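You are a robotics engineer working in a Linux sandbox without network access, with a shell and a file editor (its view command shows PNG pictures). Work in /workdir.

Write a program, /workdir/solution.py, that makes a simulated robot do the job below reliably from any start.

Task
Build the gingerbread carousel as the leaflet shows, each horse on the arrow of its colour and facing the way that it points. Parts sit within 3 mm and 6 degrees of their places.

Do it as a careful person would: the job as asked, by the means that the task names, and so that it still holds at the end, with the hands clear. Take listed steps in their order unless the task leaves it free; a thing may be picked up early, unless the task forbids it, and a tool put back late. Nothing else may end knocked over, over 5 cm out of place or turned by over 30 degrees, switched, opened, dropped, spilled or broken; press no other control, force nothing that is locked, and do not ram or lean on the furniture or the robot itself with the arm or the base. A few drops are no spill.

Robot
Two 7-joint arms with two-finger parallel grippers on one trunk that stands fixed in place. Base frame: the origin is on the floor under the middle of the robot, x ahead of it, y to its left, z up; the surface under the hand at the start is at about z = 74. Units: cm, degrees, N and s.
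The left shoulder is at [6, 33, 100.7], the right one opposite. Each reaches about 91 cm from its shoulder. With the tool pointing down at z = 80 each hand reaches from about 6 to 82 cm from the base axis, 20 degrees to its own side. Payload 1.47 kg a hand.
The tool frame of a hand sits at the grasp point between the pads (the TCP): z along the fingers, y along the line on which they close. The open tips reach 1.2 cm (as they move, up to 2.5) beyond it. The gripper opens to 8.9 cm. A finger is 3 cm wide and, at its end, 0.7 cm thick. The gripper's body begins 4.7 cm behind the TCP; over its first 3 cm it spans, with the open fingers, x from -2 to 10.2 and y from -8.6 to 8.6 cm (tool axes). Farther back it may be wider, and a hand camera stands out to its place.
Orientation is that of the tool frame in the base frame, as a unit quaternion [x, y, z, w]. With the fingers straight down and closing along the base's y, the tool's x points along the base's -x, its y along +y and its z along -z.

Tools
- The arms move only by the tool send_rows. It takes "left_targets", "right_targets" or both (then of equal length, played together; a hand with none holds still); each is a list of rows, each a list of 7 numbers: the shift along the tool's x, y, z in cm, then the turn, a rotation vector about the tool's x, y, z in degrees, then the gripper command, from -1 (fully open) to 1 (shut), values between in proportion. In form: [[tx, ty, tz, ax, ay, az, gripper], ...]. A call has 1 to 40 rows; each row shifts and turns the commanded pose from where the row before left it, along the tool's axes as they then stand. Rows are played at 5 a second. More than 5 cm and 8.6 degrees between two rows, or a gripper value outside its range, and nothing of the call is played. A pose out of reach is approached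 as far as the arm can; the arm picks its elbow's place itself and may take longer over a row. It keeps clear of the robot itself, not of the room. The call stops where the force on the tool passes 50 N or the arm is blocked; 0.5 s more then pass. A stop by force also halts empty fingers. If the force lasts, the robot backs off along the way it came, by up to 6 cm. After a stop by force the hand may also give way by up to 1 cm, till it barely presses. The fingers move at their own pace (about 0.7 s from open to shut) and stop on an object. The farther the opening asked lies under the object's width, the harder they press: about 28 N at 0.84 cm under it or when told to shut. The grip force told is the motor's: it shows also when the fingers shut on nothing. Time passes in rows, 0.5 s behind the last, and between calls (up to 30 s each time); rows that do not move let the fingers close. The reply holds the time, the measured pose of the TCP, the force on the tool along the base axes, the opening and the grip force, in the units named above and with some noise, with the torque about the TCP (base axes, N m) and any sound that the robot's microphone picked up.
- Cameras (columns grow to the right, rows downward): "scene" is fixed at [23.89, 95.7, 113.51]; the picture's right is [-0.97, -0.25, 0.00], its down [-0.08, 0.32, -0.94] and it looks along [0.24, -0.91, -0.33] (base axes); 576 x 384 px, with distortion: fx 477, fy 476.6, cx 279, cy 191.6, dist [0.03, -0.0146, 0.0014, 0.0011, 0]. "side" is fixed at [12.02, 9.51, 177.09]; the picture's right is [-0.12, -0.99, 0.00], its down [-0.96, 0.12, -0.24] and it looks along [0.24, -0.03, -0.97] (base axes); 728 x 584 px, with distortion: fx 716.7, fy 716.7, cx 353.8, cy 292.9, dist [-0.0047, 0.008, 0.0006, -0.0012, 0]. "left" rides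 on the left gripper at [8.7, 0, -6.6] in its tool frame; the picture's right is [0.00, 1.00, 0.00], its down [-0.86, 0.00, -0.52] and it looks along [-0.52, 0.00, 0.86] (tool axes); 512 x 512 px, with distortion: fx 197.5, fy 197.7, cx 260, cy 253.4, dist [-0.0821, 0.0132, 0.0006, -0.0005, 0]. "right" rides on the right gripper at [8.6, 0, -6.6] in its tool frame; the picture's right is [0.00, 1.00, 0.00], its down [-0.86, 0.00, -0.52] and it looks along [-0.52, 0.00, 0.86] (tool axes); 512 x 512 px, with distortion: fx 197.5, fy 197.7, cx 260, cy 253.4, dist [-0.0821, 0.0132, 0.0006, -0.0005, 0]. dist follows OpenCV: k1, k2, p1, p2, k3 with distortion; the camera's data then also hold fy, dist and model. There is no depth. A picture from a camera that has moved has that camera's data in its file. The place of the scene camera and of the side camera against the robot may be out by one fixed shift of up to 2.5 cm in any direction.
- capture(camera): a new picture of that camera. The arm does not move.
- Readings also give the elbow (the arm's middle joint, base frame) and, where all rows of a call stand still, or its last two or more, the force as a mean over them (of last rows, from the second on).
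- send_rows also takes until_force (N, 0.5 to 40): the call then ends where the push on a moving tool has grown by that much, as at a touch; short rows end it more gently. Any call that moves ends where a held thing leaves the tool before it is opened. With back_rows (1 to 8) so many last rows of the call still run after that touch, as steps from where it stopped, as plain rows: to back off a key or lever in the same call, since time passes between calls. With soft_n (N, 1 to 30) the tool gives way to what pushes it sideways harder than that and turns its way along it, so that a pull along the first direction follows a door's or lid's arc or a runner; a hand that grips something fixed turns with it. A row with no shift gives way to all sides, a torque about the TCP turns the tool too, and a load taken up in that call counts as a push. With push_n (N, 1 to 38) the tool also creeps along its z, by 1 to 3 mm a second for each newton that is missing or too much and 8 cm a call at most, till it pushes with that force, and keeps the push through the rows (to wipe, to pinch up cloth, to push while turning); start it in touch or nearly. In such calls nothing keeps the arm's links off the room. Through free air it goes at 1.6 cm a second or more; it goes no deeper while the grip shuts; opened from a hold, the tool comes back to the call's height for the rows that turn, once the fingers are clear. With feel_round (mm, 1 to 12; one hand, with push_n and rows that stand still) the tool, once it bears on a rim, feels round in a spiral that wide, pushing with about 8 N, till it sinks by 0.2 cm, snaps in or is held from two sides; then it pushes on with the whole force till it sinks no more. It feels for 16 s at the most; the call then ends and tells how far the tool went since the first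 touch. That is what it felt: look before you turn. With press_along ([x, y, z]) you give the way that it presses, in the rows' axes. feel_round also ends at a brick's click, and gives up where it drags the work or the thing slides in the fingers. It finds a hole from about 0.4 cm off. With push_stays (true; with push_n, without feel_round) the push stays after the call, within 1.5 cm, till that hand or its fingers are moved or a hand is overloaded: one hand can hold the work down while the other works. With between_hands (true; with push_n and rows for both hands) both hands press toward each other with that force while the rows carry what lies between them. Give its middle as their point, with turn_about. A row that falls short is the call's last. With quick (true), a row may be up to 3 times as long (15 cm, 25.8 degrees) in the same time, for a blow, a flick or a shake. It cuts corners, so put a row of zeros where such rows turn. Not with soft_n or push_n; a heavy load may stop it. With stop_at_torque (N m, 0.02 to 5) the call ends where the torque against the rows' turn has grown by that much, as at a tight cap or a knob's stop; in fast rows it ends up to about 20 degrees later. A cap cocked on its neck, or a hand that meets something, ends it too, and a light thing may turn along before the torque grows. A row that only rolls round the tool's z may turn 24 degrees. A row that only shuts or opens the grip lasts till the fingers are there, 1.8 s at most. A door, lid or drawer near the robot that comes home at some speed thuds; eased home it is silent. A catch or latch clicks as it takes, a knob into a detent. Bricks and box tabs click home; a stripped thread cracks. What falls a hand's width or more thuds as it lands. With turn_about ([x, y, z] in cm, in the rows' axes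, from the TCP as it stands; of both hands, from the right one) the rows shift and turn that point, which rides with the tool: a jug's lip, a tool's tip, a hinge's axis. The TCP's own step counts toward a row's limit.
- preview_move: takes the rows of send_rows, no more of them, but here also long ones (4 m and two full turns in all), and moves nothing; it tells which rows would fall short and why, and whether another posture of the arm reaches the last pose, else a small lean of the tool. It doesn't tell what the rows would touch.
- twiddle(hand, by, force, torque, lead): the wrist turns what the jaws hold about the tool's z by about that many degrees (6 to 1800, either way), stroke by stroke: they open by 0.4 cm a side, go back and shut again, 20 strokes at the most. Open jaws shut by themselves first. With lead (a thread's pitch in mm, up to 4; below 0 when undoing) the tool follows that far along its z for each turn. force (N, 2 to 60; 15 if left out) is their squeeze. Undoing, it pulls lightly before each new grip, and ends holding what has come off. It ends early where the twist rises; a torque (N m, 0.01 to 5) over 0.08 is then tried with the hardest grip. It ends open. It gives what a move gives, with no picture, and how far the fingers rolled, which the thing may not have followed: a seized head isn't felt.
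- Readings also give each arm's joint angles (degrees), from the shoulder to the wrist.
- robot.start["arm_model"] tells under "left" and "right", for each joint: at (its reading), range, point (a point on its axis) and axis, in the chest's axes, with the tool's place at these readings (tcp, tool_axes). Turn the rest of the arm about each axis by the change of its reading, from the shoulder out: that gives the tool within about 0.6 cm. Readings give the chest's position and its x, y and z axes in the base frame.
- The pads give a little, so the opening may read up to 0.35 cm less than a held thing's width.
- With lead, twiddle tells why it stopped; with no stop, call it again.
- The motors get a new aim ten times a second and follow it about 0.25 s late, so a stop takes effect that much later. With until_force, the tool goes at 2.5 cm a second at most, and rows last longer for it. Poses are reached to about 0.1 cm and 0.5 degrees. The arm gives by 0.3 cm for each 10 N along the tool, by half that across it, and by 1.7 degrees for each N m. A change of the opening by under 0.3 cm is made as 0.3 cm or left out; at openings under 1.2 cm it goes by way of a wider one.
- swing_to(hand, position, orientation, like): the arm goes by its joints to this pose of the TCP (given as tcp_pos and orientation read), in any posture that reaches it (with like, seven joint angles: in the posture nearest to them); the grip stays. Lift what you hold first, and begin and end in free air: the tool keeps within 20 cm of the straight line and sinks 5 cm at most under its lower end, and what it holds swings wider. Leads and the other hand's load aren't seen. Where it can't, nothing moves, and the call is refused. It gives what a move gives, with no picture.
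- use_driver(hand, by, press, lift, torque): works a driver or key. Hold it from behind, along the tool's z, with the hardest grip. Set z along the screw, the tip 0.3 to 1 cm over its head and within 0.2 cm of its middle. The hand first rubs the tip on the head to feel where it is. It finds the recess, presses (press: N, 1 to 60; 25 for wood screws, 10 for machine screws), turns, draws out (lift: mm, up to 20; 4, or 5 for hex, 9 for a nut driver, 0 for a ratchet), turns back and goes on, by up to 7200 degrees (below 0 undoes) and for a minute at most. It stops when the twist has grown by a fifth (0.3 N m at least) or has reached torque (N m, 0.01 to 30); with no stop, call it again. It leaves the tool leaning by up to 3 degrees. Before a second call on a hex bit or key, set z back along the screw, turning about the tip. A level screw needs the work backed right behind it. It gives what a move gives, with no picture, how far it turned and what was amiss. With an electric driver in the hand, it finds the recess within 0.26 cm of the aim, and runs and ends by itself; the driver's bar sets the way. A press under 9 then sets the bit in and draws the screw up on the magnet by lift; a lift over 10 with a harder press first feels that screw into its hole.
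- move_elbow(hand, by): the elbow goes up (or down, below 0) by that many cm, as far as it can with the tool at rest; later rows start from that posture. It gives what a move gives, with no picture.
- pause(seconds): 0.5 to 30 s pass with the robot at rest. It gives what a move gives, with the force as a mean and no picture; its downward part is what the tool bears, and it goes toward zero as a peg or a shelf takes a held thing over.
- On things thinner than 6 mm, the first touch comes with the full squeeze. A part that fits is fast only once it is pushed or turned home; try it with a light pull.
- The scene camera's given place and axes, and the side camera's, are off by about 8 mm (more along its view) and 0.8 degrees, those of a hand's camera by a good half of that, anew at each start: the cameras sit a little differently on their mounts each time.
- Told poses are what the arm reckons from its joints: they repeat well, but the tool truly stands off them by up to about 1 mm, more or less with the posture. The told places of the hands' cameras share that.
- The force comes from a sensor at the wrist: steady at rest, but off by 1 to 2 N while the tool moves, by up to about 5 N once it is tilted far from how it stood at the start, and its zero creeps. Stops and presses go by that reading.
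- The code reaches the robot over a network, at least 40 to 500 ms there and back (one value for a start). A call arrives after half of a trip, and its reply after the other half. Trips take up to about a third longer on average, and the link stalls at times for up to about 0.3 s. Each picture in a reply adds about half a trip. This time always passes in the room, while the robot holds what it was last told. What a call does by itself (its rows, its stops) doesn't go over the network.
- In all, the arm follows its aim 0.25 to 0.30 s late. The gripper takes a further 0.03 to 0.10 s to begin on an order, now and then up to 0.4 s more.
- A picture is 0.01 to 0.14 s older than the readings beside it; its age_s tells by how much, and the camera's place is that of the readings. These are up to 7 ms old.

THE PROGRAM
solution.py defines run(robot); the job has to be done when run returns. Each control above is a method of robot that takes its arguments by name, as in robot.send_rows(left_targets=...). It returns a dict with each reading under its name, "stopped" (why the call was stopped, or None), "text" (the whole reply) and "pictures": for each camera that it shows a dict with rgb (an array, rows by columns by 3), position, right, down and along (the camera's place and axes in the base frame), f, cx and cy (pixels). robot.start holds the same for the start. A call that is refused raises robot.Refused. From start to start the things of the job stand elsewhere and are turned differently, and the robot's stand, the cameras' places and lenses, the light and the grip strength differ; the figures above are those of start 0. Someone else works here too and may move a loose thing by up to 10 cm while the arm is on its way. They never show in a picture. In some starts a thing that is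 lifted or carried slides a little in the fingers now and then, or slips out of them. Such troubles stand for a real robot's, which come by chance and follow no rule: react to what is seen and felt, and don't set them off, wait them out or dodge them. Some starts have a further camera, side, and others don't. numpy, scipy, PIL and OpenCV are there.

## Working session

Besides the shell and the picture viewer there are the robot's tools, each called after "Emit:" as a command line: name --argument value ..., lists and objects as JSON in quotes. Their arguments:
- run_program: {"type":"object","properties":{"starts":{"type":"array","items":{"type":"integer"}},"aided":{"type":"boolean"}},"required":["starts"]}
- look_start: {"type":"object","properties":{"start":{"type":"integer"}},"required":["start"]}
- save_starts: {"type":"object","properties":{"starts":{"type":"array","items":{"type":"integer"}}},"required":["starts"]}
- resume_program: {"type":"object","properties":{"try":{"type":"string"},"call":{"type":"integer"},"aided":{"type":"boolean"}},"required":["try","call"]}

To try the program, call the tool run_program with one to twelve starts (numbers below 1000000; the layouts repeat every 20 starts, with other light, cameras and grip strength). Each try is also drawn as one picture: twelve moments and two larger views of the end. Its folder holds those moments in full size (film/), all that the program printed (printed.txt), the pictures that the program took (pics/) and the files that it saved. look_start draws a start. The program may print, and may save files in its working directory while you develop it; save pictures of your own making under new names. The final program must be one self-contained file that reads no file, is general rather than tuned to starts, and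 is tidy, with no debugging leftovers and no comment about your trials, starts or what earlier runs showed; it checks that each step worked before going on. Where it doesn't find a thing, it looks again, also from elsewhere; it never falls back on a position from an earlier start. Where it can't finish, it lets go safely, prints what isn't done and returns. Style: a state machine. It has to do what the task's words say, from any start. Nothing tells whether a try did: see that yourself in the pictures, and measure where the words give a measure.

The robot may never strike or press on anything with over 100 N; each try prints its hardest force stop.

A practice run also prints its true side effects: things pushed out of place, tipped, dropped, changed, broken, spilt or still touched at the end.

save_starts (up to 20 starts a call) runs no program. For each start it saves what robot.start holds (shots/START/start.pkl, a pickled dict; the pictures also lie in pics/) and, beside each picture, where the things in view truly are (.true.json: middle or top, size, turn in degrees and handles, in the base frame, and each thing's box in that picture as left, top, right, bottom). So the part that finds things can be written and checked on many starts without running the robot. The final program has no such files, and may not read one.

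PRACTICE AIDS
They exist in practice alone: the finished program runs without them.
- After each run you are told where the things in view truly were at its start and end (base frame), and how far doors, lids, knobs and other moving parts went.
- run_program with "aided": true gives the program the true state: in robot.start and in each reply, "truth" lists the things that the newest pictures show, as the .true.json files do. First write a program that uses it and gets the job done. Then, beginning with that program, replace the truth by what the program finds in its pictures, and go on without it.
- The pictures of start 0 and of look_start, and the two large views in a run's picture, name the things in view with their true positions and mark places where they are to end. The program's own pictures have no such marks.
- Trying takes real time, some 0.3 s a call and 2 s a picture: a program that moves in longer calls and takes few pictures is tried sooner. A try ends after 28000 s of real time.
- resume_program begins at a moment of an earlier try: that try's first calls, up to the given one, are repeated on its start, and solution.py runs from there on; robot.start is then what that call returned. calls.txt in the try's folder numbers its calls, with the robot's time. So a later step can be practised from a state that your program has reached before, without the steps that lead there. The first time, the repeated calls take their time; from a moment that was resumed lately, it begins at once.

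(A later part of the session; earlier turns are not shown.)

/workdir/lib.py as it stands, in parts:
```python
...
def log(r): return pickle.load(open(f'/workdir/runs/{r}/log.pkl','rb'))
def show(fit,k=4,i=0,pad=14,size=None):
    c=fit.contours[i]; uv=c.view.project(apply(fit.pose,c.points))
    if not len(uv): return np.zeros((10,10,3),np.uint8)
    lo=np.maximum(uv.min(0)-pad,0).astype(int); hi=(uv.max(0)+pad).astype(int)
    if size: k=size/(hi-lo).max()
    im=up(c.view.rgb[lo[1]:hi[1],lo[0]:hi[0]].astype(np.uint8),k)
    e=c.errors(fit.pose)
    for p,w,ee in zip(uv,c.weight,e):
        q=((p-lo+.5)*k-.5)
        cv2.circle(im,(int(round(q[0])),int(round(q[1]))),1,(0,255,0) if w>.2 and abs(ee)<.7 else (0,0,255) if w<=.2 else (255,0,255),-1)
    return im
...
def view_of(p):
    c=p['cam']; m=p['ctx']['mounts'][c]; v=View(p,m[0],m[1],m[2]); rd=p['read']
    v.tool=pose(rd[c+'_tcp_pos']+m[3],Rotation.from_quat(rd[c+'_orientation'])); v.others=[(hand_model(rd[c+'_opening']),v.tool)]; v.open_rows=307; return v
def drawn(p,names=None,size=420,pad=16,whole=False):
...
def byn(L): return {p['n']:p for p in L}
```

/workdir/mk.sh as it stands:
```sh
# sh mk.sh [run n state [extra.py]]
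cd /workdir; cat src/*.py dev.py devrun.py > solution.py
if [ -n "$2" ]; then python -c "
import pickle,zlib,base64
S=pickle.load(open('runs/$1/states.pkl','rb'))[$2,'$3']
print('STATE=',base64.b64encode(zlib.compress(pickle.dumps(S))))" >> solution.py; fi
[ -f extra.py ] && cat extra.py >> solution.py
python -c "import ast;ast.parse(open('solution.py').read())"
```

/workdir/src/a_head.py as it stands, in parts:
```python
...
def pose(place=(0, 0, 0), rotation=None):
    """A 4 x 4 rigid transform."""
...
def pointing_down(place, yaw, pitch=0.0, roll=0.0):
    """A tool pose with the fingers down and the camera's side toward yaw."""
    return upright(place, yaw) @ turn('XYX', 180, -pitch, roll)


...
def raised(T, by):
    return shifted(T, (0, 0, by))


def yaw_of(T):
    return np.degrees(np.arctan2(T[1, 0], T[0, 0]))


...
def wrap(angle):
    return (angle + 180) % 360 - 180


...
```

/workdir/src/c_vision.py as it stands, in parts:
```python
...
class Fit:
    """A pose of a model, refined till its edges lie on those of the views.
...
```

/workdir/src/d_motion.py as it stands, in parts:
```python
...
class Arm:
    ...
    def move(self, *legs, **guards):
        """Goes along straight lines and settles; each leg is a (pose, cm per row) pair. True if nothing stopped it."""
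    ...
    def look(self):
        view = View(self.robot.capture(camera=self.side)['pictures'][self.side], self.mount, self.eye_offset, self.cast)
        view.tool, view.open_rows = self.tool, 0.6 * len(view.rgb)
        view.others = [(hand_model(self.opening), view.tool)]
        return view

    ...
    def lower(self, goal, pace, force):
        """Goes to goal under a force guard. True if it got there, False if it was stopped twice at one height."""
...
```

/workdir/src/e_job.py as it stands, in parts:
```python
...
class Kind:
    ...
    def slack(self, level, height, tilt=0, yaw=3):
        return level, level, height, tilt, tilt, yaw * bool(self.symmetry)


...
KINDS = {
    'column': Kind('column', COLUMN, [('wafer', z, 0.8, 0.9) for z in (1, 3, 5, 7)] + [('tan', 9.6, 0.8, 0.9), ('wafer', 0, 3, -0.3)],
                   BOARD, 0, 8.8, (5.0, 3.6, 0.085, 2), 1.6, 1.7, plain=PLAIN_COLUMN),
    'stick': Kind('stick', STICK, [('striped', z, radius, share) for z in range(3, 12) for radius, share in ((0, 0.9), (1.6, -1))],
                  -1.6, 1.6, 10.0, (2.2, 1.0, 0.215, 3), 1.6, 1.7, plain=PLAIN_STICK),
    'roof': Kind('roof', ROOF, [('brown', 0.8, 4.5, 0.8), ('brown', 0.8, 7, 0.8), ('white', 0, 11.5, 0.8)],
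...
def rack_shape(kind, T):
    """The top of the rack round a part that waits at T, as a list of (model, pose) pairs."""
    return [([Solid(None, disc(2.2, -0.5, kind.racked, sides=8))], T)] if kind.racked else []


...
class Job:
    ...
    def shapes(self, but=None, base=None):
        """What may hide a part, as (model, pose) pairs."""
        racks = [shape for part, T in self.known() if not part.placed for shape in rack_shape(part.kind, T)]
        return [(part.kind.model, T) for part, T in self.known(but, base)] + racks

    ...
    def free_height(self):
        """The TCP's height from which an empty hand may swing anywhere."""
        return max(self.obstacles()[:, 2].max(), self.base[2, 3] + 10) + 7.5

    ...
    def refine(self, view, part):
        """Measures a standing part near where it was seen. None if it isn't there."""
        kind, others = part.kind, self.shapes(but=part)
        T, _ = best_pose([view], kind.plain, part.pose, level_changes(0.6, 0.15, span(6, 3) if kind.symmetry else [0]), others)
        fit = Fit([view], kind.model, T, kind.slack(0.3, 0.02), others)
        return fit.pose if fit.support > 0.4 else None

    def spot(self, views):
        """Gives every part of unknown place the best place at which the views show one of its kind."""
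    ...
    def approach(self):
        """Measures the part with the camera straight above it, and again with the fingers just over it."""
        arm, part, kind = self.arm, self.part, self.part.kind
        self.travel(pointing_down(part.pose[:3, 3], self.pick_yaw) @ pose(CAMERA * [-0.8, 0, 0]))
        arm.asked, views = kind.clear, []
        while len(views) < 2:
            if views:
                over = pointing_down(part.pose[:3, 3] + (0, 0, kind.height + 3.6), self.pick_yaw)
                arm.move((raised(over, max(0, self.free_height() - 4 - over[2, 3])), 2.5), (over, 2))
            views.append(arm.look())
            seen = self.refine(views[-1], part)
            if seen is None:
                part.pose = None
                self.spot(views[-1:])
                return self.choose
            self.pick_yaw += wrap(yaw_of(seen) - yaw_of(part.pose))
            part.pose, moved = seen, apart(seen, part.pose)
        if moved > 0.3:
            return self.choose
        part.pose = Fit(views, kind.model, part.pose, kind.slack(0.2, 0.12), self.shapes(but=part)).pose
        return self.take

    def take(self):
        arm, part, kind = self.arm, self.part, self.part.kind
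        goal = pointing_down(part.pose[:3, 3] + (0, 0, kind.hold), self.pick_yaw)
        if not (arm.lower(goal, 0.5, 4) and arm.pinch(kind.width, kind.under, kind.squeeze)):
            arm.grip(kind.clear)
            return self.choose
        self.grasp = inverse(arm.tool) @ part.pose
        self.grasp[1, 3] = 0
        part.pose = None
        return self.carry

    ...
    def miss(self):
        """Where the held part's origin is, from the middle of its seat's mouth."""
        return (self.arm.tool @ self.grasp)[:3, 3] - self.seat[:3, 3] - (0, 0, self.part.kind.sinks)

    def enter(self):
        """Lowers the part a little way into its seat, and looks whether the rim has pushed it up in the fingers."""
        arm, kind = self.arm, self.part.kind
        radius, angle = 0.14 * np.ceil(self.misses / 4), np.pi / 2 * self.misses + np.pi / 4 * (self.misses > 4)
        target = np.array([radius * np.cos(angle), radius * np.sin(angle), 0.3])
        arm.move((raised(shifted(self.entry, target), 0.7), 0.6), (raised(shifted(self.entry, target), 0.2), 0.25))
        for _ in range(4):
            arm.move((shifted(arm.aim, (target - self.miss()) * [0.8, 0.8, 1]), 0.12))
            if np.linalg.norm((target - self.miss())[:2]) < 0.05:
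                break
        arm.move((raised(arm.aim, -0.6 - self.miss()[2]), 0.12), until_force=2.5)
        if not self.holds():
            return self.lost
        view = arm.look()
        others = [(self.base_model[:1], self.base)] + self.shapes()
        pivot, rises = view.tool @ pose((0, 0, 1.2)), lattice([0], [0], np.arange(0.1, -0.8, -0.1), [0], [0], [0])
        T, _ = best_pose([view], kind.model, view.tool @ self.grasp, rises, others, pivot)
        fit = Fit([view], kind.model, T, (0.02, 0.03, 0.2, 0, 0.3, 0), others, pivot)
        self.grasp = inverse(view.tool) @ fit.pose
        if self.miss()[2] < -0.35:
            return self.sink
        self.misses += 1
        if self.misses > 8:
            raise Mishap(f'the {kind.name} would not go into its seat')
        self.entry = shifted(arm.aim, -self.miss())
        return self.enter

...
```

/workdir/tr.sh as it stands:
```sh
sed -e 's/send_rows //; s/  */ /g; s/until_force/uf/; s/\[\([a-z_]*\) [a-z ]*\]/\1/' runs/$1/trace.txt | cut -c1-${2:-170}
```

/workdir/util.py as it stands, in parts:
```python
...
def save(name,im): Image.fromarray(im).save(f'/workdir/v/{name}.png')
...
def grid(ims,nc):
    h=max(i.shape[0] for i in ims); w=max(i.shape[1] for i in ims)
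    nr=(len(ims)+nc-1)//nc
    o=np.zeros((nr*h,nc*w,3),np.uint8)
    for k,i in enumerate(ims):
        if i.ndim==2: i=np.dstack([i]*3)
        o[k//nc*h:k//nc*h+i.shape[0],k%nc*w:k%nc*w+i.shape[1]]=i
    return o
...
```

View /workdir/v/s1.png

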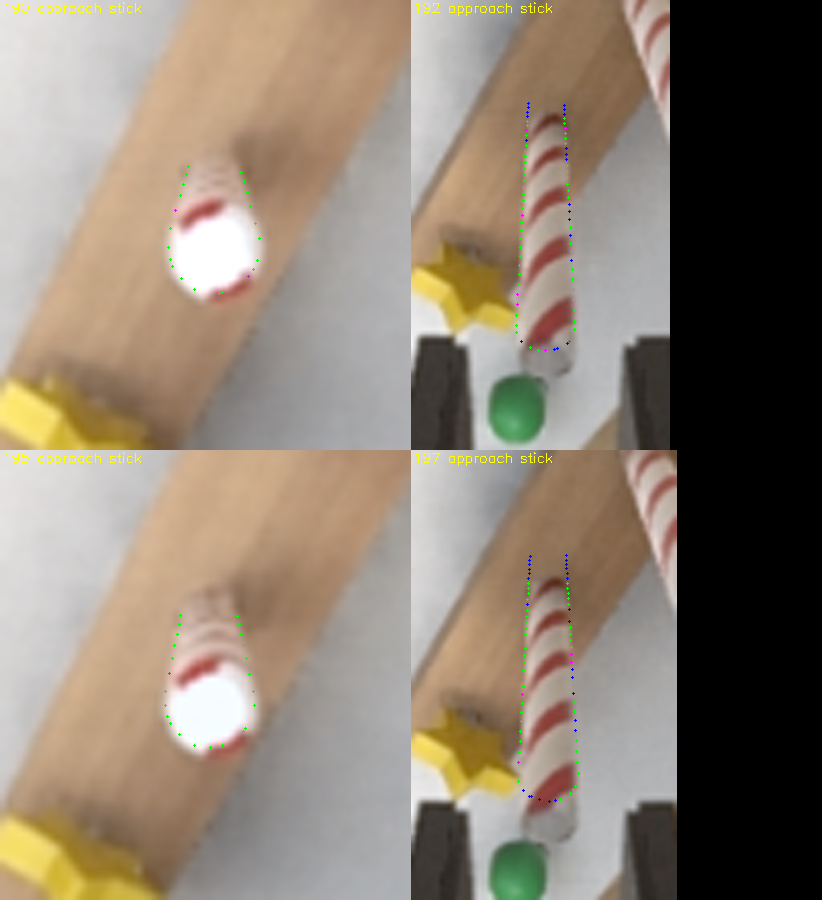

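```bash
cd /workdir && cat > t.py <<'E'
from lib import *
L=log('016_start0'); B=byn(L)
ims=[]
k=KINDS['stick']
for a,b in((183,185),(190,192),(195,197),(202,204)):
    v1,v2=view_of(B[a]),view_of(B[b])
    T=[f for f in B[a]['fits'] if f['name']=='stick'][-1]['pose']
    o=rack_shape(k,T)
    f2=Fit([v2],k.model,T,k.slack(.3,.02),o)
    fj=Fit([v1,v2],k.model,T,k.slack(.2,.12),o)
    ft=Fit([v1,v2],k.model,T,k.slack(.2,.12,2),o)
    print(T[:3,3],f2.pose[:3,3],round(f2.support,2),fj.pose[:3,3],round(fj.support,2),ft.pose[:3,3],ft.change,round(ft.support,2))
    ims+=[show(fj,size=420,i=0),show(fj,size=420,i=1)]
print(B[183]['ctx']['base'],B[183]['ctx']['mounts'])
save('s1',grid(ims,4))
E
python t.py
```

```text
[36.88  -8.751 76.88 ] [36.847 -8.689 76.881] 0.64 [36.88  -8.744 76.942] 0.69 [36.836 -8.695 76.96 ] [-0.043  0.056  0.079  0.313  0.247  0.     0.004] 0.66
[36.845 -8.765 76.882] [36.859 -8.716 76.882] 0.61 [36.886 -8.775 76.944] 0.68 [36.866 -8.715 76.916] [ 0.021  0.05   0.034  0.205 -0.006  0.     0.016] 0.68
[36.872 -8.744 76.881] [36.84  -8.72  76.882] 0.68 [36.845 -8.721 76.894] 0.71 [36.827 -8.684 76.888] [-0.046  0.06   0.006  0.2    0.096  0.     0.016] 0.71
[36.86  -8.722 76.882] [36.85  -8.675 76.883] 0.65 [36.873 -8.726 76.948] 0.65 [36.827 -8.665 76.961] [-0.033  0.058  0.079  0.368  0.304  0.     0.009] 0.67
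[[ 1.     0.001  0.    48.251]
 [-0.001  1.     0.    12.886]
 [ 0.     0.     1.    78.482]
 [ 0.     0.     0.     1.   ]] {'right': (array([[ 1.   , -0.   ,  0.004,  0.339],
       [ 0.   ,  1.   ,  0.002, -0.291],
       [-0.004, -0.002,  1.   , -0.483],
       [ 0.   ,  0.   ,  0.   ,  1.   ]]), array([0., 0., 0.]), array([1.028, 1.015, 0.958], dtype=float32), array([ 0.019, -0.04 ,  0.124])), 'left': (array([[ 1.   ,  0.   ,  0.001,  0.   ],
       [-0.   ,  1.   , -0.001,  0.206],
       [-0.001,  0.001,  1.   , -0.305],
       [ 0.   ,  0.   ,  0.   ,  1.   ]]), array([ 0.169, -0.223,  0.134]), array([1.052, 1.016, 0.932], dtype=float32), array([ 0.128, -0.197,  0.146]))}
```

View /workdir/v/s1.png

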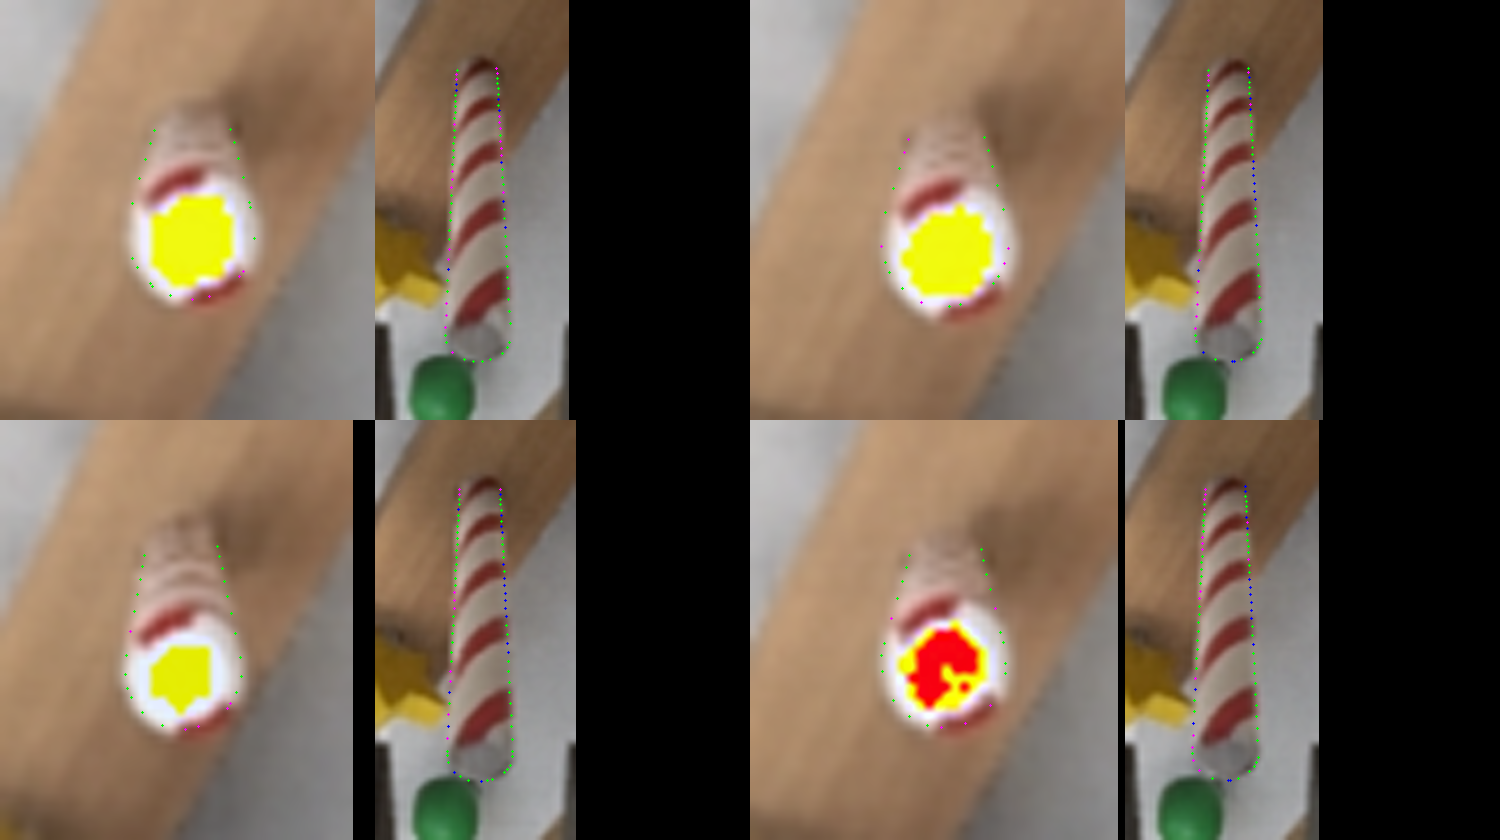

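```bash
cd /workdir && python - <<'E'
s=open('src/e_job.py').read()
a=s.index("        arm.asked, views = kind.clear, []")
b=s.index("    def take(self):")
s=s[:a]+'''        arm.asked, views, others = kind.clear, [arm.look()], self.shapes(but=part)
        seen = self.refine(views[0], part)
        if seen is None:
            part.pose = None
            self.spot(views)
            return self.choose
        self.pick_yaw += wrap(yaw_of(seen) - yaw_of(part.pose))
        over, part.pose = pointing_down(seen[:3, 3] + (0, 0, kind.height + 3.6), self.pick_yaw), seen
        arm.move((raised(over, max(0, self.free_height() - 4 - over[2, 3])), 2.5), (over, 2))
        views.append(arm.look())
        if Fit(views[1:], kind.model, seen, kind.slack(0.15, 0.02), others).support < 0.4:
            return self.choose
        part.pose = Fit(views, kind.model, seen, kind.slack(0.2, 0.12), others).pose
        return self.take

'''+s[b:]
s=s.replace("arm.move((raised(arm.aim, -0.6 - self.miss()[2]), 0.12), until_force=2.5)","arm.lower(raised(arm.aim, -0.6 - self.miss()[2]), 0.12, 2.5)")
s=s.replace("[:2]) < 0.05:","[:2]) < 0.06:")
open('src/e_job.py','w').write(s)
s=open('lib.py').read()
s=s.replace("c.view.rgb[lo[1]:hi[1],lo[0]:hi[0]].astype(np.uint8)","c.view.rgb[lo[1]:hi[1],lo[0]:hi[0]].clip(0,255).astype(np.uint8)")
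open('lib.py','w').write(s)
E
sh mk.sh 016_start0 180 choose; sed -n 178,182p runs/016_start0/calls.txt
```

```text
178 371.5 s send_rows
179 373.5 s send_rows
180 373.8 s capture
181 376.4 s send_rows
182 378.2 s swing_to
```

Emit:
resume_program --try "016_start0" --call 180

```text
start 0: the program crashed; ended at 688 s after 176 calls; force stops 0; side effects: none; picture: runs/017_start0/film.png
truly, at the start (base frame, cm): gingerbread base middle [48.2, 13.0, 76.9], turned -90.0 degrees; pink gingerbread horse middle [51.2, -20.2, 79.0], turned 180.0 degrees; blue gingerbread horse middle [51.2, -4.6, 79.0], turned 0.0 degrees; green gingerbread horse middle [51.2, -25.4, 79.0], turned 0.0 degrees; yellow gingerbread horse middle [51.2, -9.8, 79.0], turned 180.0 degrees; purple gingerbread horse middle [51.2, -15.0, 79.0], turned 0.0 degrees; wafer column middle [33.7, 29.5, 80.8], turned -90.0 degrees; candy stick middle [36.7, -8.6, 82.6], turned -90.0 degrees; gumdrop middle [31.5, 23.4, 76.5], turned -90.0 degrees; candy stick middle [36.7, -13.2, 82.6], turned -90.0 degrees; gumdrop middle [31.5, 18.2, 76.5], turned -90.0 degrees; candy stick middle [36.7, -17.8, 82.6], turned -90.0 degrees; gumdrop middle [31.5, 13.0, 76.5], turned -90.0 degrees; candy stick middle [36.7, -22.4, 82.6], turned -90.0 degrees; gumdrop middle [31.5, 7.8, 76.5], turned -90.0 degrees; candy stick middle [36.7, -27.0, 82.6], turned -90.0 degrees
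truly, at the end (base frame, cm): gingerbread base middle [48.2, 13.0, 76.9], turned -90.0 degrees; pink gingerbread horse middle [41.8, 13.0, 79.8], turned -90.0 degrees; blue gingerbread horse middle [46.2, 6.9, 79.8], turned -18.0 degrees; green gingerbread horse middle [53.4, 9.2, 79.8], turned 54.0 degrees; yellow gingerbread horse middle [53.4, 16.8, 79.8], turned 126.0 degrees; purple gingerbread horse middle [46.2, 19.1, 79.8], turned -162.0 degrees; wafer column middle [48.2, 13.2, 82.2], turned -105.0 degrees; candy stick middle [50.6, 20.6, 82.6], turned -48.0 degrees; gumdrop middle [31.5, 23.4, 76.5], turned -90.0 degrees; candy stick middle [41.9, 17.8, 82.6], turned -36.0 degrees; gumdrop middle [31.5, 18.2, 76.5], turned -90.0 degrees; candy stick middle [56.0, 13.2, 82.6], turned -46.0 degrees; gumdrop middle [31.5, 13.0, 76.5], turned -90.0 degrees; candy stick middle [41.9, 8.7, 82.6], turned -78.0 degrees; gumdrop middle [31.5, 7.8, 76.5], turned -90.0 degrees; candy stick middle [50.7, 5.7, 82.6], turned -60.0 degrees
real 579 s
Traceback (most recent call last):
ValueError: not enough values to unpack (expected 2, got 0)

During handling of the above exception, another exception occurred:

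Traceback (most recent call last):
  File "solution.py", line 1193, in run
    try: nxt=state()
             ~~~~~^^
  File "solution.py", line 1114, in check
    fit = Fit([view], kind.model, upright(self.seat[:3, 3], yaw_of(self.seat)), kind.slack(0.04, 0.2, 1, 2), others)
  File "solution.py", line 1182, in fit
    init(s,views,model,guess,slack,*a,**k); name=names.get(id(model),'base' if len(model)==22 else 'horse')
    ~~~~^^^^^^^^^^^^^^^^^^^^^^^^^^^^^^^^^^
  File "solution.py", line 424, in __init__
    contours = [Contour(view, model, pivot @ step(change[:6]) @ rest, others) for view in views]
                ~~~~~~~^^^^^^^^^^^^^^^^^^^^^^^^^^^^^^^^^^^^^^^^^^^^^^^^^^^^^^
  File "solution.py", line 369, in __init__
    rays = unit(apply(inverse(U) @ T, points + side * self.pixel * outward) - apply(inverse(U), view.eye))
                      ~~~~~~~^^^
  File "solution.py", line 49, in inverse
    return np.linalg.inv(T)
           ~~~~~~~~~~~~~^^^
numpy.linalg.LinAlgError: 0-dimensional array given. Array must be at least two-dimensional
```

```bash
cd /workdir && sh tr.sh 017_start0 190 | awk '/choose stick/{c++} c<=1 || c>=5' | grep -v "^ *File\|^ *\^\|^ *~" | head -150
```

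```text
== choose column -> approach n 180 cpu 0.0 stick left 300 345
#181 t375.4 approach left 3 [48.16, 13.04, 95.86] e(-0.01 0.00 0.02) F[0.6, -0.4, 0.2] o5.04 g0.1 
#182 t377.2 approach swing_to left 0 [33.07, -2.5, 95.88] e(-15.10 -15.54 0.04) F[0.7, -0.8, 0.3] o5.04 g0.0 
 fit stick sup 0.91 n 22 [ 0.097 -0.178 -0. 0. 0. 0. -0.009] rel [-11.379 -21.633 -1.602] yaw 0.1 tilt 0.0
#184 t379.9 approach left 6 [36.73, -8.55, 91.97] e(0.02 -0.02 0.04) F[0.7, -0.7, 0.3] o2.23 g0.1 
 fit stick sup 0.68 n 80 [0.017 0.028 0. 0. 0. 0. 0.018] rel [-11.363 -21.605 -1.601] yaw 0.1 tilt 0.0
 fit stick sup 0.71 n 101 [ 0.027 -0.005 0.038 0. 0. 0. 0.01 ] rel [-11.352 -21.638 -1.564] yaw 0.1 tilt 0.0
== approach stick -> take n 185 cpu 0.6 
#186 t383.9 take left 12 {'uf': 4} [36.73, -8.53, 86.74] e(-0.01 0.01 -0.03) F[0.5, -0.4, 0.4] o2.23 g0.0 
#187 t385.1 take left 1 [36.73, -8.53, 86.74] e(-0.01 0.01 -0.03) F[0.4, -0.3, 0.5] o1.03 g0.0 
#188 t386.7 take left 2 [36.73, -8.54, 86.74] e(-0.01 -0.00 -0.03) F[0.6, -0.3, 0.4] o1.0 g6.9 
== take stick -> carry n 188 cpu 0.0 grasp [0.021 0. 9.968] tilt 0.1
#189 t393.3 carry left 29 [50.5, 20.52, 99.01] e(-0.02 0.02 -0.03) F[0.4, -0.5, -0.2] o1.0 g6.8 
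#190 t397.7 carry left 18 {'uf': 3} [50.48, 20.47, 90.82] e(-0.04 -0.03 0.02) F[0.3, -0.8, 0.2] o1.0 g7.1 
== carry stick -> line_up n 190 cpu 0.0 
 fit stick sup 0.76 n 85 [-0.038 -0.018 -0.02 -0.207 -0.388 0. 0.014] rel [2.228 7.402 2.537] yaw 45.4 tilt 0.5
 fit base sup 0.95 n 306 [-0.008 0.004 0.011 -0.014 0.058 0.035 -0.007] rel [-0.008 0.004 0.011] yaw 0.0 tilt 0.1
== line_up stick -> enter n 191 cpu 0.5 grasp [-0.077 0.014 9.948] tilt 0.3
#192 t400.6 enter left 6 [50.7, 20.48, 88.85] e(0.01 -0.04 0.08) m(0.05 -0.01 0.56) F[0.3, -0.6, 0.2] o1.0 g6.9 
#193 t402.2 enter left 4 [50.72, 20.48, 88.59] e(0.07 -0.05 0.08) m(0.07 -0.01 0.30) F[0.4, -0.7, 0.1] o1.0 g6.0 
#194 t403.5 enter left 2 [50.58, 20.49, 88.58] e(-0.01 -0.05 0.06) m(-0.07 -0.00 0.29) F[0.4, -0.6, 0.2] o1.0 g7.0 
#195 t404.7 enter left 2 [50.69, 20.51, 88.57] e(0.04 -0.03 0.04) m(0.04 0.02 0.28) F[0.4, -0.6, 0.0] o1.0 g7.3 
#196 t407.3 enter left 9 {'uf': 2.5} [50.67, 20.5, 87.69] e(0.02 -0.04 0.04) m(0.02 0.01 -0.60) F[0.5, -0.7, 0.3] o1.0 g6.7 
 fit stick sup 0.78 n 71 [ 0.001 -0.004 0.071 0. 0.004 0. 0.019] rel [ 2.434 7.43 -0.564] yaw 45.4 tilt 0.5
== enter stick -> sink n 197 cpu 0.2 miss [ 0.025 0.012 -0.571] grasp [-0.076 0.01 9.919] tilt 0.3
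#198 t410.6 sink left 9 {'uf': 3} [50.68, 20.47, 86.76] e(0.03 -0.07 0.17) m(0.03 -0.02 -1.50) F[0.2, -0.8, 2.3] o1.0 g7.1 
== sink stick -> release n 198 cpu 0.0 miss [ 0.054 -0.02 -1.502]
#199 t411.8 release left 1 [50.64, 20.5, 86.65] e(-0.01 -0.04 0.06) F[0.6, -0.7, 0.4] o2.23 g0.0 
#200 t413.8 release left 6 [50.64, 20.52, 92.28] e(-0.01 -0.02 0.09) F[0.5, -0.8, 0.3] o2.23 g0.1 
== release stick -> check n 200 cpu 0.0 
 fit base sup 0.94 n 269 [-0.002 -0.001 0.004 -0. 0.066 0.033 -0.002] rel [-0.002 -0.001 0.004] yaw 0.0 tilt 0.1
 fit stick sup 0.86 n 74 [ 0.023 -0.004 -0.074 0.494 -0.141 0. 0.028] rel [ 2.419 7.439 -1.667] yaw 72.0 tilt 0.5
== check stick -> choose n 201 cpu 0.5 
== choose stick -> approach n 201 cpu 0.0 stick left 300 330
#202 t416.1 approach left 3 [50.64, 20.47, 95.87] e(-0.01 -0.07 0.03) F[0.5, -0.7, 0.1] o2.23 g0.1 
#203 t418.4 approach swing_to left 0 [33.23, -6.97, 95.81] e(-17.42 -27.51 -0.03) F[0.4, -0.7, 0.5] o2.23 g0.1 
 fit stick sup 0.90 n 21 [ 0.116 -0.175 -0. 0. 0. 0. -0.011] rel [-11.361 -26.227 -1.601] yaw 0.0 tilt 0.0
#205 t421.8 approach left 6 [36.76, -13.15, 91.94] e(0.03 -0.02 0.00) F[0.9, -0.6, 0.2] o2.23 g0.1 
 fit stick sup 0.64 n 77 [-0.023 -0.042 -0. 0. 0. 0. 0.008] rel [-11.384 -26.269 -1.601] yaw 0.0 tilt 0.0
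 fit stick sup 0.67 n 98 [-0.044 0.019 -0.074 0. 0. 0. 0.009] rel [-11.405 -26.208 -1.675] yaw 0.0 tilt 0.0
== approach stick -> take n 206 cpu 0.5 
#207 t425.8 take left 12 {'uf': 4} [36.66, -13.13, 86.64] e(-0.03 -0.02 -0.02) F[0.6, -0.6, 0.0] o2.23 g0.0 
#208 t427.0 take left 1 [36.66, -13.14, 86.66] e(-0.03 -0.03 -0.00) F[0.5, -0.6, 0.0] o1.03 g0.0 
#209 t428.8 take left 2 [36.7, -13.12, 86.65] e(0.01 -0.01 -0.01) F[0.8, -0.5, -0.1] o1.0 g14.8 
== take stick -> carry n 209 cpu 0.0 grasp [-0.038 0. 9.989] tilt 0.3
#210 t434.4 carry left 24 [41.93, 17.65, 94.23] e(0.09 -0.01 -0.01) F[0.6, -0.6, -0.3] o0.96 g15.0 
#211 t436.9 carry left 8 {'uf': 3} [41.89, 17.67, 90.79] e(0.05 0.01 -0.03) F[0.6, -0.9, -0.1] o0.96 g14.7 
== carry stick -> line_up n 211 cpu 0.0 
 fit stick sup 0.68 n 87 [-0.046 0.035 -0.046 -0.266 0.148 0. -0.04 ] rel [-6.378 4.558 2.512] yaw 29.8 tilt 0.7
 fit base sup 0.97 n 414 [-0.011 -0.007 0.018 0.043 0.151 -0.016 -0.006] rel [-0.011 -0.007 0.018] yaw -0.0 tilt 0.2
== line_up stick -> enter n 212 cpu 0.5 grasp [-0.061 0.076 9.942] tilt 0.5
#213 t439.8 enter left 6 [41.97, 17.68, 88.82] e(0.07 0.00 -0.03) m(0.03 -0.01 0.50) F[0.7, -0.7, -0.1] o0.96 g15.2 
#214 t441.2 enter left 3 [41.98, 17.67, 88.62] e(0.11 -0.02 -0.03) m(0.04 -0.02 0.30) F[0.4, -0.7, -0.1] o0.96 g14.5 
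#215 t443.9 enter left 9 {'uf': 2.5} [41.92, 17.69, 87.74] e(0.05 0.00 -0.00) m(-0.02 -0.00 -0.58) F[0.0, -1.2, 0.3] o0.96 g14.8 
 fit stick sup 0.63 n 69 [-0.001 -0.026 -0.057 0. 0.012 0. -0.006] rel [-6.266 4.59 -0.582] yaw 29.8 tilt 0.5
== enter stick -> sink n 216 cpu 0.3 miss [ 0.048 0.004 -0.62 ] grasp [-0.06 0.05 9.986] tilt 0.5
#217 t446.9 sink left 8 {'uf': 3} [41.92, 17.63, 86.73] e(0.05 -0.06 -0.00) m(0.05 -0.06 -1.63) F[0.6, -0.8, 0.1] o0.96 g14.8 
== sink stick -> release n 217 cpu 0.0 miss [ 0.053 -0.036 -1.63 ]
#218 t448.1 release left 1 [41.92, 17.63, 86.74] e(0.05 -0.06 0.01) F[0.6, -0.7, 0.2] o2.21 g0.1 
#219 t450.1 release left 6 [41.93, 17.7, 92.36] e(0.06 0.01 0.03) F[0.6, -0.8, 0.0] o2.21 g0.1 
== release stick -> check n 219 cpu 0.0 
 fit base sup 0.97 n 357 [ 0.023 0.029 -0.002 0.058 0.126 0.016 -0.005] rel [ 0.023 0.029 -0.002] yaw 0.0 tilt 0.1
 fit stick sup 0.56 n 73 [ 0.001 -0.019 -0.078 0.206 0.009 0. -0.027] rel [-6.304 4.602 -1.64 ] yaw 144.0 tilt 0.2
== check stick -> choose n 220 cpu 0.5 
== choose stick -> approach n 288 cpu 0.1 roof left -0 0
#289 t580.0 approach swing_to left 0 [41.57, 43.05, 95.87] e(6.70 -12.08 -12.47) F[0.4, -1.0, 0.1] o2.16 g0.0 
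 fit roof sup 0.96 n 1133 [ 0.005 -0.04 -0.151 0. 0. -0.082 0.017] rel [ 0.512 29.948 -3.295] yaw -0.2 tilt 0.0
#291 t583.9 approach left 11 [48.56, 43.04, 81.09] e(0.01 0.01 0.05) F[0.3, -0.5, 0.2] o5.35 g0.0 
 fit roof sup 0.83 n 1595 [-0.056 -0.035 0.159 0. 0. -0.039 -0.022] rel [ 0.456 29.913 -3.136] yaw -0.2 tilt 0.0
 fit roof sup 0.83 n 2745 [-0.049 -0.028 0.158 0. 0. -0.036 -0.019] rel [ 0.463 29.92 -3.138] yaw -0.2 tilt 0.0
== approach roof -> take n 292 cpu 1.6 
#293 t587.5 take left 6 {'uf': 4} [48.49, 43.0, 78.68] e(-0.01 -0.00 -0.02) F[0.2, -0.7, 0.2] o5.35 g0.1 
#294 t588.7 take left 1 [48.5, 43.0, 78.7] e(-0.00 -0.00 0.00) F[0.2, -0.7, 0.4] o4.04 g0.3 
#295 t590.4 take left 2 [48.49, 42.98, 78.71] e(-0.01 -0.02 0.01) F[-0.2, -0.6, 0.2] o3.84 g8.5 
== take roof -> carry n 295 cpu 0.0 grasp [0.01 0. 3.512] tilt 0.0
#296 t597.2 carry left 30 [36.04, 13.1, 97.3] e(-0.04 0.04 -0.05) F[0.3, -0.5, -1.4] o3.84 g7.5 
#297 t598.4 carry left 2 {'uf': 3} [36.04, 13.12, 97.29] e(-0.04 0.06 -0.06) F[0.2, -0.5, -1.4] o3.84 g7.5 
== carry roof -> line_up n 297 cpu 0.0 
 fit roof sup 0.25 n 1593 [-0.01 -0.029 0.193 -0.068 0.049 -0.113 -0.001] rel [-12.047 0.095 15.25 ] yaw -0.1 tilt 0.1
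 fit base sup 0.95 n 129 [ 0.042 -0.021 0.02 0.005 0.039 -0.109 -0.002] rel [ 0.042 -0.021 0.02 ] yaw -0.1 tilt 0.0
#299 t602.3 line_up left 10 [48.16, 13.03, 97.27] e(-0.01 0.07 -0.08) F[0.2, -0.6, -1.4] o3.84 g7.7 
== line_up roof -> enter n 299 cpu 0.6 grasp [ 0.002 -0.027 3.704] tilt 0.1
#300 t605.3 enter left 11 [48.12, 13.01, 92.54] e(-0.05 0.05 -0.08) m(-0.01 -0.01 0.48) F[0.4, -0.4, -1.1] o3.84 g7.4 
#301 t606.7 enter left 3 [48.13, 13.02, 92.37] e(-0.06 0.05 -0.07) m(-0.00 -0.00 0.31) F[0.4, -0.6, -1.3] o3.84 g7.0 
#302 t609.4 enter left 9 {'uf': 2.5} [48.15, 13.03, 91.53] e(-0.04 0.06 0.00) m(0.02 0.01 -0.53) F[0.4, -0.7, -1.4] o3.84 g7.1 
 fit roof sup 0.19 n 1640 [ 0.08 0.018 0.02 0. -0.474 0. -0.003] rel [ 0.086 -0.013 10.17 ] yaw -0.0 tilt 0.4
== enter roof -> enter n 303 cpu 0.6 miss [ 0.081 -0.013 0.15 ] grasp [ 0.067 -0.009 3.024] tilt 0.4
#304 t612.2 enter left 5 [48.08, 13.24, 91.86] e(-0.02 0.11 -0.02) m(0.01 0.20 0.48) F[0.4, -1.1, -0.5] o3.84 g7.9 
#305 t613.6 enter left 3 [48.07, 13.14, 91.72] e(-0.03 0.05 0.02) m(0.00 0.09 0.34) F[0.1, -1.1, -0.3] o3.84 g7.6 
#306 t615.2 enter left 9 {'uf': 2.5} [48.09, 13.19, 91.48] e(-0.01 0.10 0.72) m(0.02 0.14 0.10) F[-0.1, -0.7, 0.7] o3.84 g7.4 stopped in row 4 (left hand): the force on the tool changed by a
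#307 t616.8 enter left 8 {'uf': 2.5} [48.12, 13.17, 91.47] e(0.02 0.08 0.71) m(0.05 0.12 0.09) F[-0.1, -0.2, 0.7] o3.84 g7.2 stopped in row 4 (left hand): the force on the tool changed by as
 fit roof sup 0.19 n 1615 [-0.074 0.032 0.052 0. 1.641 0. 0.02 ] rel [ 0.029 0.088 10.26 ] yaw -0.0 tilt 1.2
== enter roof -> enter n 308 cpu 0.6 miss [0.023 0.089 0.24 ] grasp [0.04 0.023 2.874] tilt 1.2
#309 t619.6 enter left 5 [47.9, 13.14, 91.71] e(-0.06 0.06 -0.02) m(-0.20 0.06 0.48) F[0.4, -0.5, -1.4] o3.84 g8.2 
#310 t621.1 enter left 3 [47.92, 13.02, 91.58] e(-0.08 -0.01 0.03) m(-0.18 -0.06 0.35) F[0.2, -0.8, -1.2] o3.84 g7.2 
#311 t622.3 enter left 2 [48.03, 13.06, 91.5] e(-0.00 -0.01 0.00) m(-0.07 -0.02 0.27) F[0.2, -0.8, -1.2] o3.84 g7.8 
#312 t623.5 enter left 2 [47.91, 13.15, 91.54] e(-0.06 0.06 0.01) m(-0.19 0.07 0.31) F[0.2, -0.8, -1.3] o3.84 g7.5 
#313 t624.8 enter left 2 [47.93, 13.02, 91.5] e(-0.08 -0.01 -0.02) m(-0.17 -0.06 0.27) F[-0.1, -0.9, -1.0] o3.84 g8.0 
#314 t626.4 enter left 9 {'uf': 2.5} [47.94, 13.02, 91.36] e(-0.07 -0.01 0.71) m(-0.16 -0.06 0.13) F[0.4, -0.6, -1.2] o3.84 g7.7 stopped in row 4 (left hand): the force on the tool changed b
#315 t627.9 enter left 7 {'uf': 2.5} [47.94, 13.01, 91.34] e(-0.07 -0.02 0.69) m(-0.16 -0.07 0.11) F[0.0, -0.5, -1.5] o3.84 g7.6 stopped in row 3 (left hand): the force on the tool changed b
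 fit roof sup 0.19 n 1596 [-0.021 0.007 0.053 0. 0.897 0. 0.018] rel [-0.146 -0.072 10.078] yaw -0.0 tilt 2.1
== enter roof -> enter n 316 cpu 0.6 miss [-0.151 -0.072 0.058] grasp [0.045 0.03 2.926] tilt 2.1
#317 t630.8 enter left 5 [48.12, 12.96, 91.85] e(0.03 0.02 0.07) m(0.03 -0.12 0.57) F[0.1, -0.6, 0.2] o3.84 g7.5 
#318 t632.4 enter left 4 [48.05, 12.92, 91.65] e(-0.02 0.00 0.14) m(-0.04 -0.15 0.37) F[-0.3, -0.8, 2.6] o3.84 g7.8 
#319 t634.0 enter left 10 {'uf': 2.5} [48.07, 12.96, 91.57] e(0.00 0.04 1.02) m(-0.02 -0.12 0.29) F[-0.5, -0.6, -0.9] o3.84 g7.2 stopped in row 4 (left hand): the force on the tool changed b
#320 t635.4 enter left 10 {'uf': 2.5} [48.1, 12.94, 91.57] e(0.03 0.02 1.02) m(0.00 -0.14 0.29) F[-0.5, -0.5, 0.0] o3.84 g7.1 stopped in row 3 (left hand): the force on the tool changed by a
 fit roof sup 0.19 n 1568 [-0.105 -0.018 0.059 0. 2.171 0. 0.027] rel [-0.025 -0.124 10.253] yaw -0.0 tilt 4.3
== enter roof -> enter n 321 cpu 0.6 miss [-0.031 -0.124 0.233] grasp [0.006 0.012 2.981] tilt 4.3
#322 t638.3 enter left 5 [48.26, 13.0, 91.83] e(-0.01 -0.06 -0.01) m(0.13 -0.06 0.49) F[0.3, -1.0, -1.2] o3.79 g7.4 
#323 t639.7 enter left 3 [48.32, 13.11, 91.73] e(0.04 -0.00 0.09) m(0.19 0.05 0.39) F[0.0, -0.9, 0.2] o3.84 g7.3 
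#324 t641.0 enter left 2 [48.21, 13.08, 91.66] e(-0.03 0.00 0.11) m(0.08 0.02 0.32) F[0.1, -0.7, 2.1] o3.84 g7.3 
#325 t642.5 enter left 9 {'uf': 2.5} [48.19, 13.09, 91.59] e(-0.05 0.01 0.96) m(0.07 0.03 0.25) F[-0.5, -0.4, 0.8] o3.84 g7.4 stopped in row 4 (left hand): the force on the tool changed by a
#326 t644.1 enter left 10 {'uf': 2.5} [48.21, 13.07, 91.59] e(-0.03 -0.01 0.96) m(0.08 0.01 0.25) F[-0.5, -0.5, 0.7] o3.84 g7.4 stopped in row 4 (left hand): the force on the tool changed by
 fit roof sup 0.22 n 1557 [-0.006 0.008 0.146 0. 0.85 0. 0.027] rel [ 0.104 -0.002 10.227] yaw -0.0 tilt 5.1
== enter roof -> enter n 327 cpu 0.8 miss [ 0.098 -0.002 0.207] grasp [0.025 0.02 3.027] tilt 5.1
#328 t647.0 enter left 5 [47.96, 13.3, 91.86] e(0.05 0.03 -0.02) m(-0.15 0.23 0.48) F[0.2, -0.8, -1.0] o3.84 g7.4 
#329 t648.5 enter left 3 [47.86, 13.25, 91.72] e(-0.02 0.00 0.01) m(-0.25 0.18 0.34) F[0.4, -0.8, -0.9] o3.84 g7.6 
#330 t651.0 enter left 9 {'uf': 2.5} [47.87, 13.29, 90.95] e(-0.01 0.04 0.18) m(-0.24 0.22 -0.43) F[0.1, -0.6, -1.1] o3.84 g8.1 stopped in row 9 (left hand): the force on the tool changed by
#331 t652.5 enter left 3 {'uf': 2.5} [47.89, 13.28, 90.97] e(0.01 0.03 0.20) m(-0.22 0.19 -0.41) F[0.3, -0.6, -1.3] o3.84 g7.7 stopped in row 3 (left hand): the force on the tool changed by 
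 fit roof sup 0.20 n 1542 [-0.02 -0.031 0.043 0. 1.002 0. 0.022] rel [-0.208 0.221 9.765] yaw 0.0 tilt 6.1
== enter roof -> enter n 332 cpu 0.6 miss [-0.214 0.222 -0.255] grasp [ 0.033 -0.011 2.869] tilt 6.1
#333 t655.5 enter left 6 [47.99, 12.85, 91.75] e(0.08 -0.01 0.03) m(-0.11 -0.21 0.53) F[0.1, -0.6, -0.4] o3.84 g7.3 
#334 t657.0 enter left 3 [47.86, 12.8, 91.5] e(0.02 -0.06 0.00) m(-0.24 -0.25 0.28) F[0.1, -1.0, 0.3] o3.79 g7.1 
#335 t658.3 enter left 2 [47.93, 12.9, 91.51] e(0.06 -0.02 -0.01) m(-0.17 -0.16 0.29) F[-0.4, -1.0, -1.6] o3.84 g6.9 
#336 t659.6 enter left 9 {'uf': 2.5} [47.96, 12.88, 91.5] e(0.09 -0.04 0.86) m(-0.14 -0.18 0.28) F[-0.5, -0.4, 0.3] o3.84 g7.6 stopped in row 3 (left hand): the force on the tool changed by 
#337 t661.2 enter left 9 {'uf': 2.5} [47.94, 12.88, 91.48] e(0.07 -0.04 0.84) m(-0.15 -0.18 0.26) F[-0.9, -0.3, 0.5] o3.84 g7.4 stopped in row 4 (left hand): the force on the tool changed by
 fit roof sup 0.19 n 1528 [-0.04 -0.014 0.062 0. 0.651 0. 0.023] rel [-0.175 -0.176 10.314] yaw 0.0 tilt 6.9
== enter roof -> enter n 338 cpu 0.7 miss [-0.181 -0.175 0.293] grasp [ 0.01 -0.026 2.83 ] tilt 6.8
#339 t664.0 enter left 5 [48.21, 12.88, 91.76] e(-0.11 0.02 0.07) m(0.09 -0.17 0.57) F[-2.9, 0.3, -0.2] o3.92 g9.9 
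#340 t665.6 enter left 4 [48.4, 12.84, 91.71] e(-0.02 0.02 0.30) m(0.26 -0.19 0.52) F[-2.3, 0.3, 2.8] o3.84 g8.0 
#341 t667.0 enter left 3 [48.43, 12.78, 91.65] e(0.07 -0.04 0.46) m(0.30 -0.26 0.46) F[-1.6, -0.1, 5.0] o3.84 g7.7 
#342 t668.5 enter left 3 [48.41, 12.8, 91.53] e(0.14 -0.08 0.50) m(0.30 -0.25 0.34) F[-1.0, 0.0, 5.4] o3.84 g7.0 
#343 t669.7 enter left 2 [48.34, 12.82, 91.46] e(0.16 -0.10 0.48) m(0.23 -0.23 0.27) F[-0.8, -0.2, 5.4] o3.84 g7.5 
#344 t671.2 enter left 9 {'uf': 2.5} [48.21, 12.92, 91.36] e(0.03 -0.00 1.25) m(0.10 -0.13 0.17) F[0.1, -0.4, -0.8] o3.84 g8.2 stopped in row 4 (left hand): the force on the tool changed by 
#345 t672.7 enter left 12 {'uf': 2.5} [48.15, 12.91, 91.38] e(-0.03 -0.01 1.27) m(0.04 -0.14 0.19) F[0.1, -0.8, -1.0] o3.84 g7.1 stopped in row 3 (left hand): the force on the tool changed b
 fit roof sup 0.18 n 1540 [ 0.01 -0.01 0.12 0. -0.682 0. 0.038] rel [ 0.013 -0.131 9.993] yaw 0.1 tilt 6.0
== enter roof -> enter n 346 cpu 0.5 miss [ 0.007 -0.131 -0.027] grasp [ 0. -0.035 3.051] tilt 6.1
#347 t675.4 enter left 5 [48.31, 13.27, 91.89] e(-0.03 0.03 -0.02) m(0.17 0.23 0.48) F[0.1, -0.6, -0.9] o3.79 g7.0 
#348 t677.1 enter left 3 [48.32, 13.25, 91.7] e(-0.05 0.03 -0.02) m(0.18 0.20 0.29) F[0.6, -0.9, -0.8] o3.84 g7.1 
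#349 t679.3 enter left 9 {'uf': 2.5} [48.36, 13.21, 91.22] e(-0.01 -0.01 0.39) m(0.22 0.17 -0.19) F[-0.3, -0.6, 0.9] o3.84 g7.1 stopped in row 7 (left hand): the force on the tool changed by
#350 t680.9 enter left 5 {'uf': 2.5} [48.37, 13.2, 91.21] e(0.00 -0.02 0.38) m(0.23 0.15 -0.20) F[-0.1, -0.6, 0.3] o3.84 g7.1 stopped in row 4 (left hand): the force on the tool changed by a
 fit roof sup 0.29 n 1532 [-0.073 -0.032 0.171 0. 0.676 0. 0.004] rel [0.182 0.188 9.553] yaw 0.1 tilt 6.7
== enter roof -> sink n 351 cpu 0.6 miss [ 0.177 0.189 -0.468] grasp [-0.05 -0.067 3.321] tilt 6.8
#352 t683.4 sink left 12 {'uf': 3} [48.4, 13.19, 91.19] e(0.03 -0.01 1.54) m(0.21 0.18 -0.49) F[0.0, -0.4, 0.7] o3.84 g7.4 stopped in row 3 (left hand): the force on the tool changed by as m
#353 t685.0 sink left 12 {'uf': 3} [48.36, 13.2, 91.18] e(-0.01 0.00 1.53) m(0.17 0.18 -0.50) F[0.3, -0.7, -1.0] o3.84 g7.6 stopped in row 4 (left hand): the force on the tool changed by as 
== sink roof -> release n 353 cpu 0.0 miss [ 0.167 0.189 -0.498]
#354 t686.2 release left 1 [48.38, 13.18, 91.2] e(0.02 -0.02 0.02) F[0.3, -0.8, 0.3] o5.4 g0.1 
#355 t687.9 release left 4 [48.31, 13.22, 94.04] e(-0.05 0.02 -0.04) F[-0.1, -0.8, 0.1] o5.4 g0.0 
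== release roof -> check n 355 cpu 0.0 
 fit roof sup 0.28 n 1408 [-0.024 0.059 -0.285 -2.27 -0.156 0.433 0.024] rel [-0.174 0.509 7.715] yaw 0.4 tilt 2.3
```

View /workdir/runs/017_start0/film.png

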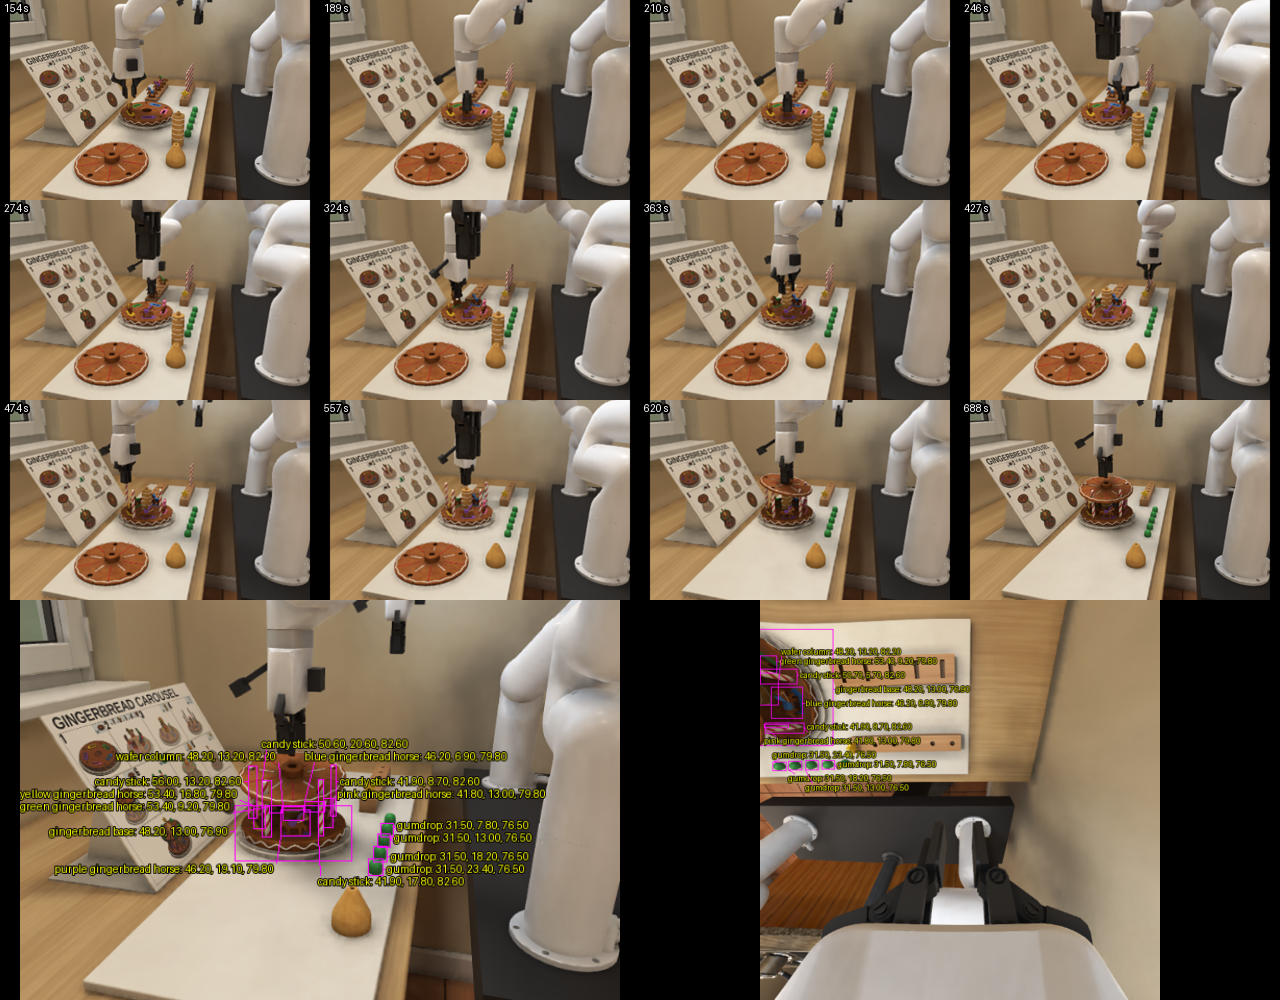

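```bash
cd /workdir && cat > t.py <<'E'
from lib import *
L=log('017_start0'); B=byn(L)
ims=[drawn(B[n],None,size=700,whole=True) for n in (290,292,298,303)]
save('s1',grid(ims,2))
E
python t.py
```

```text
(no output)
```

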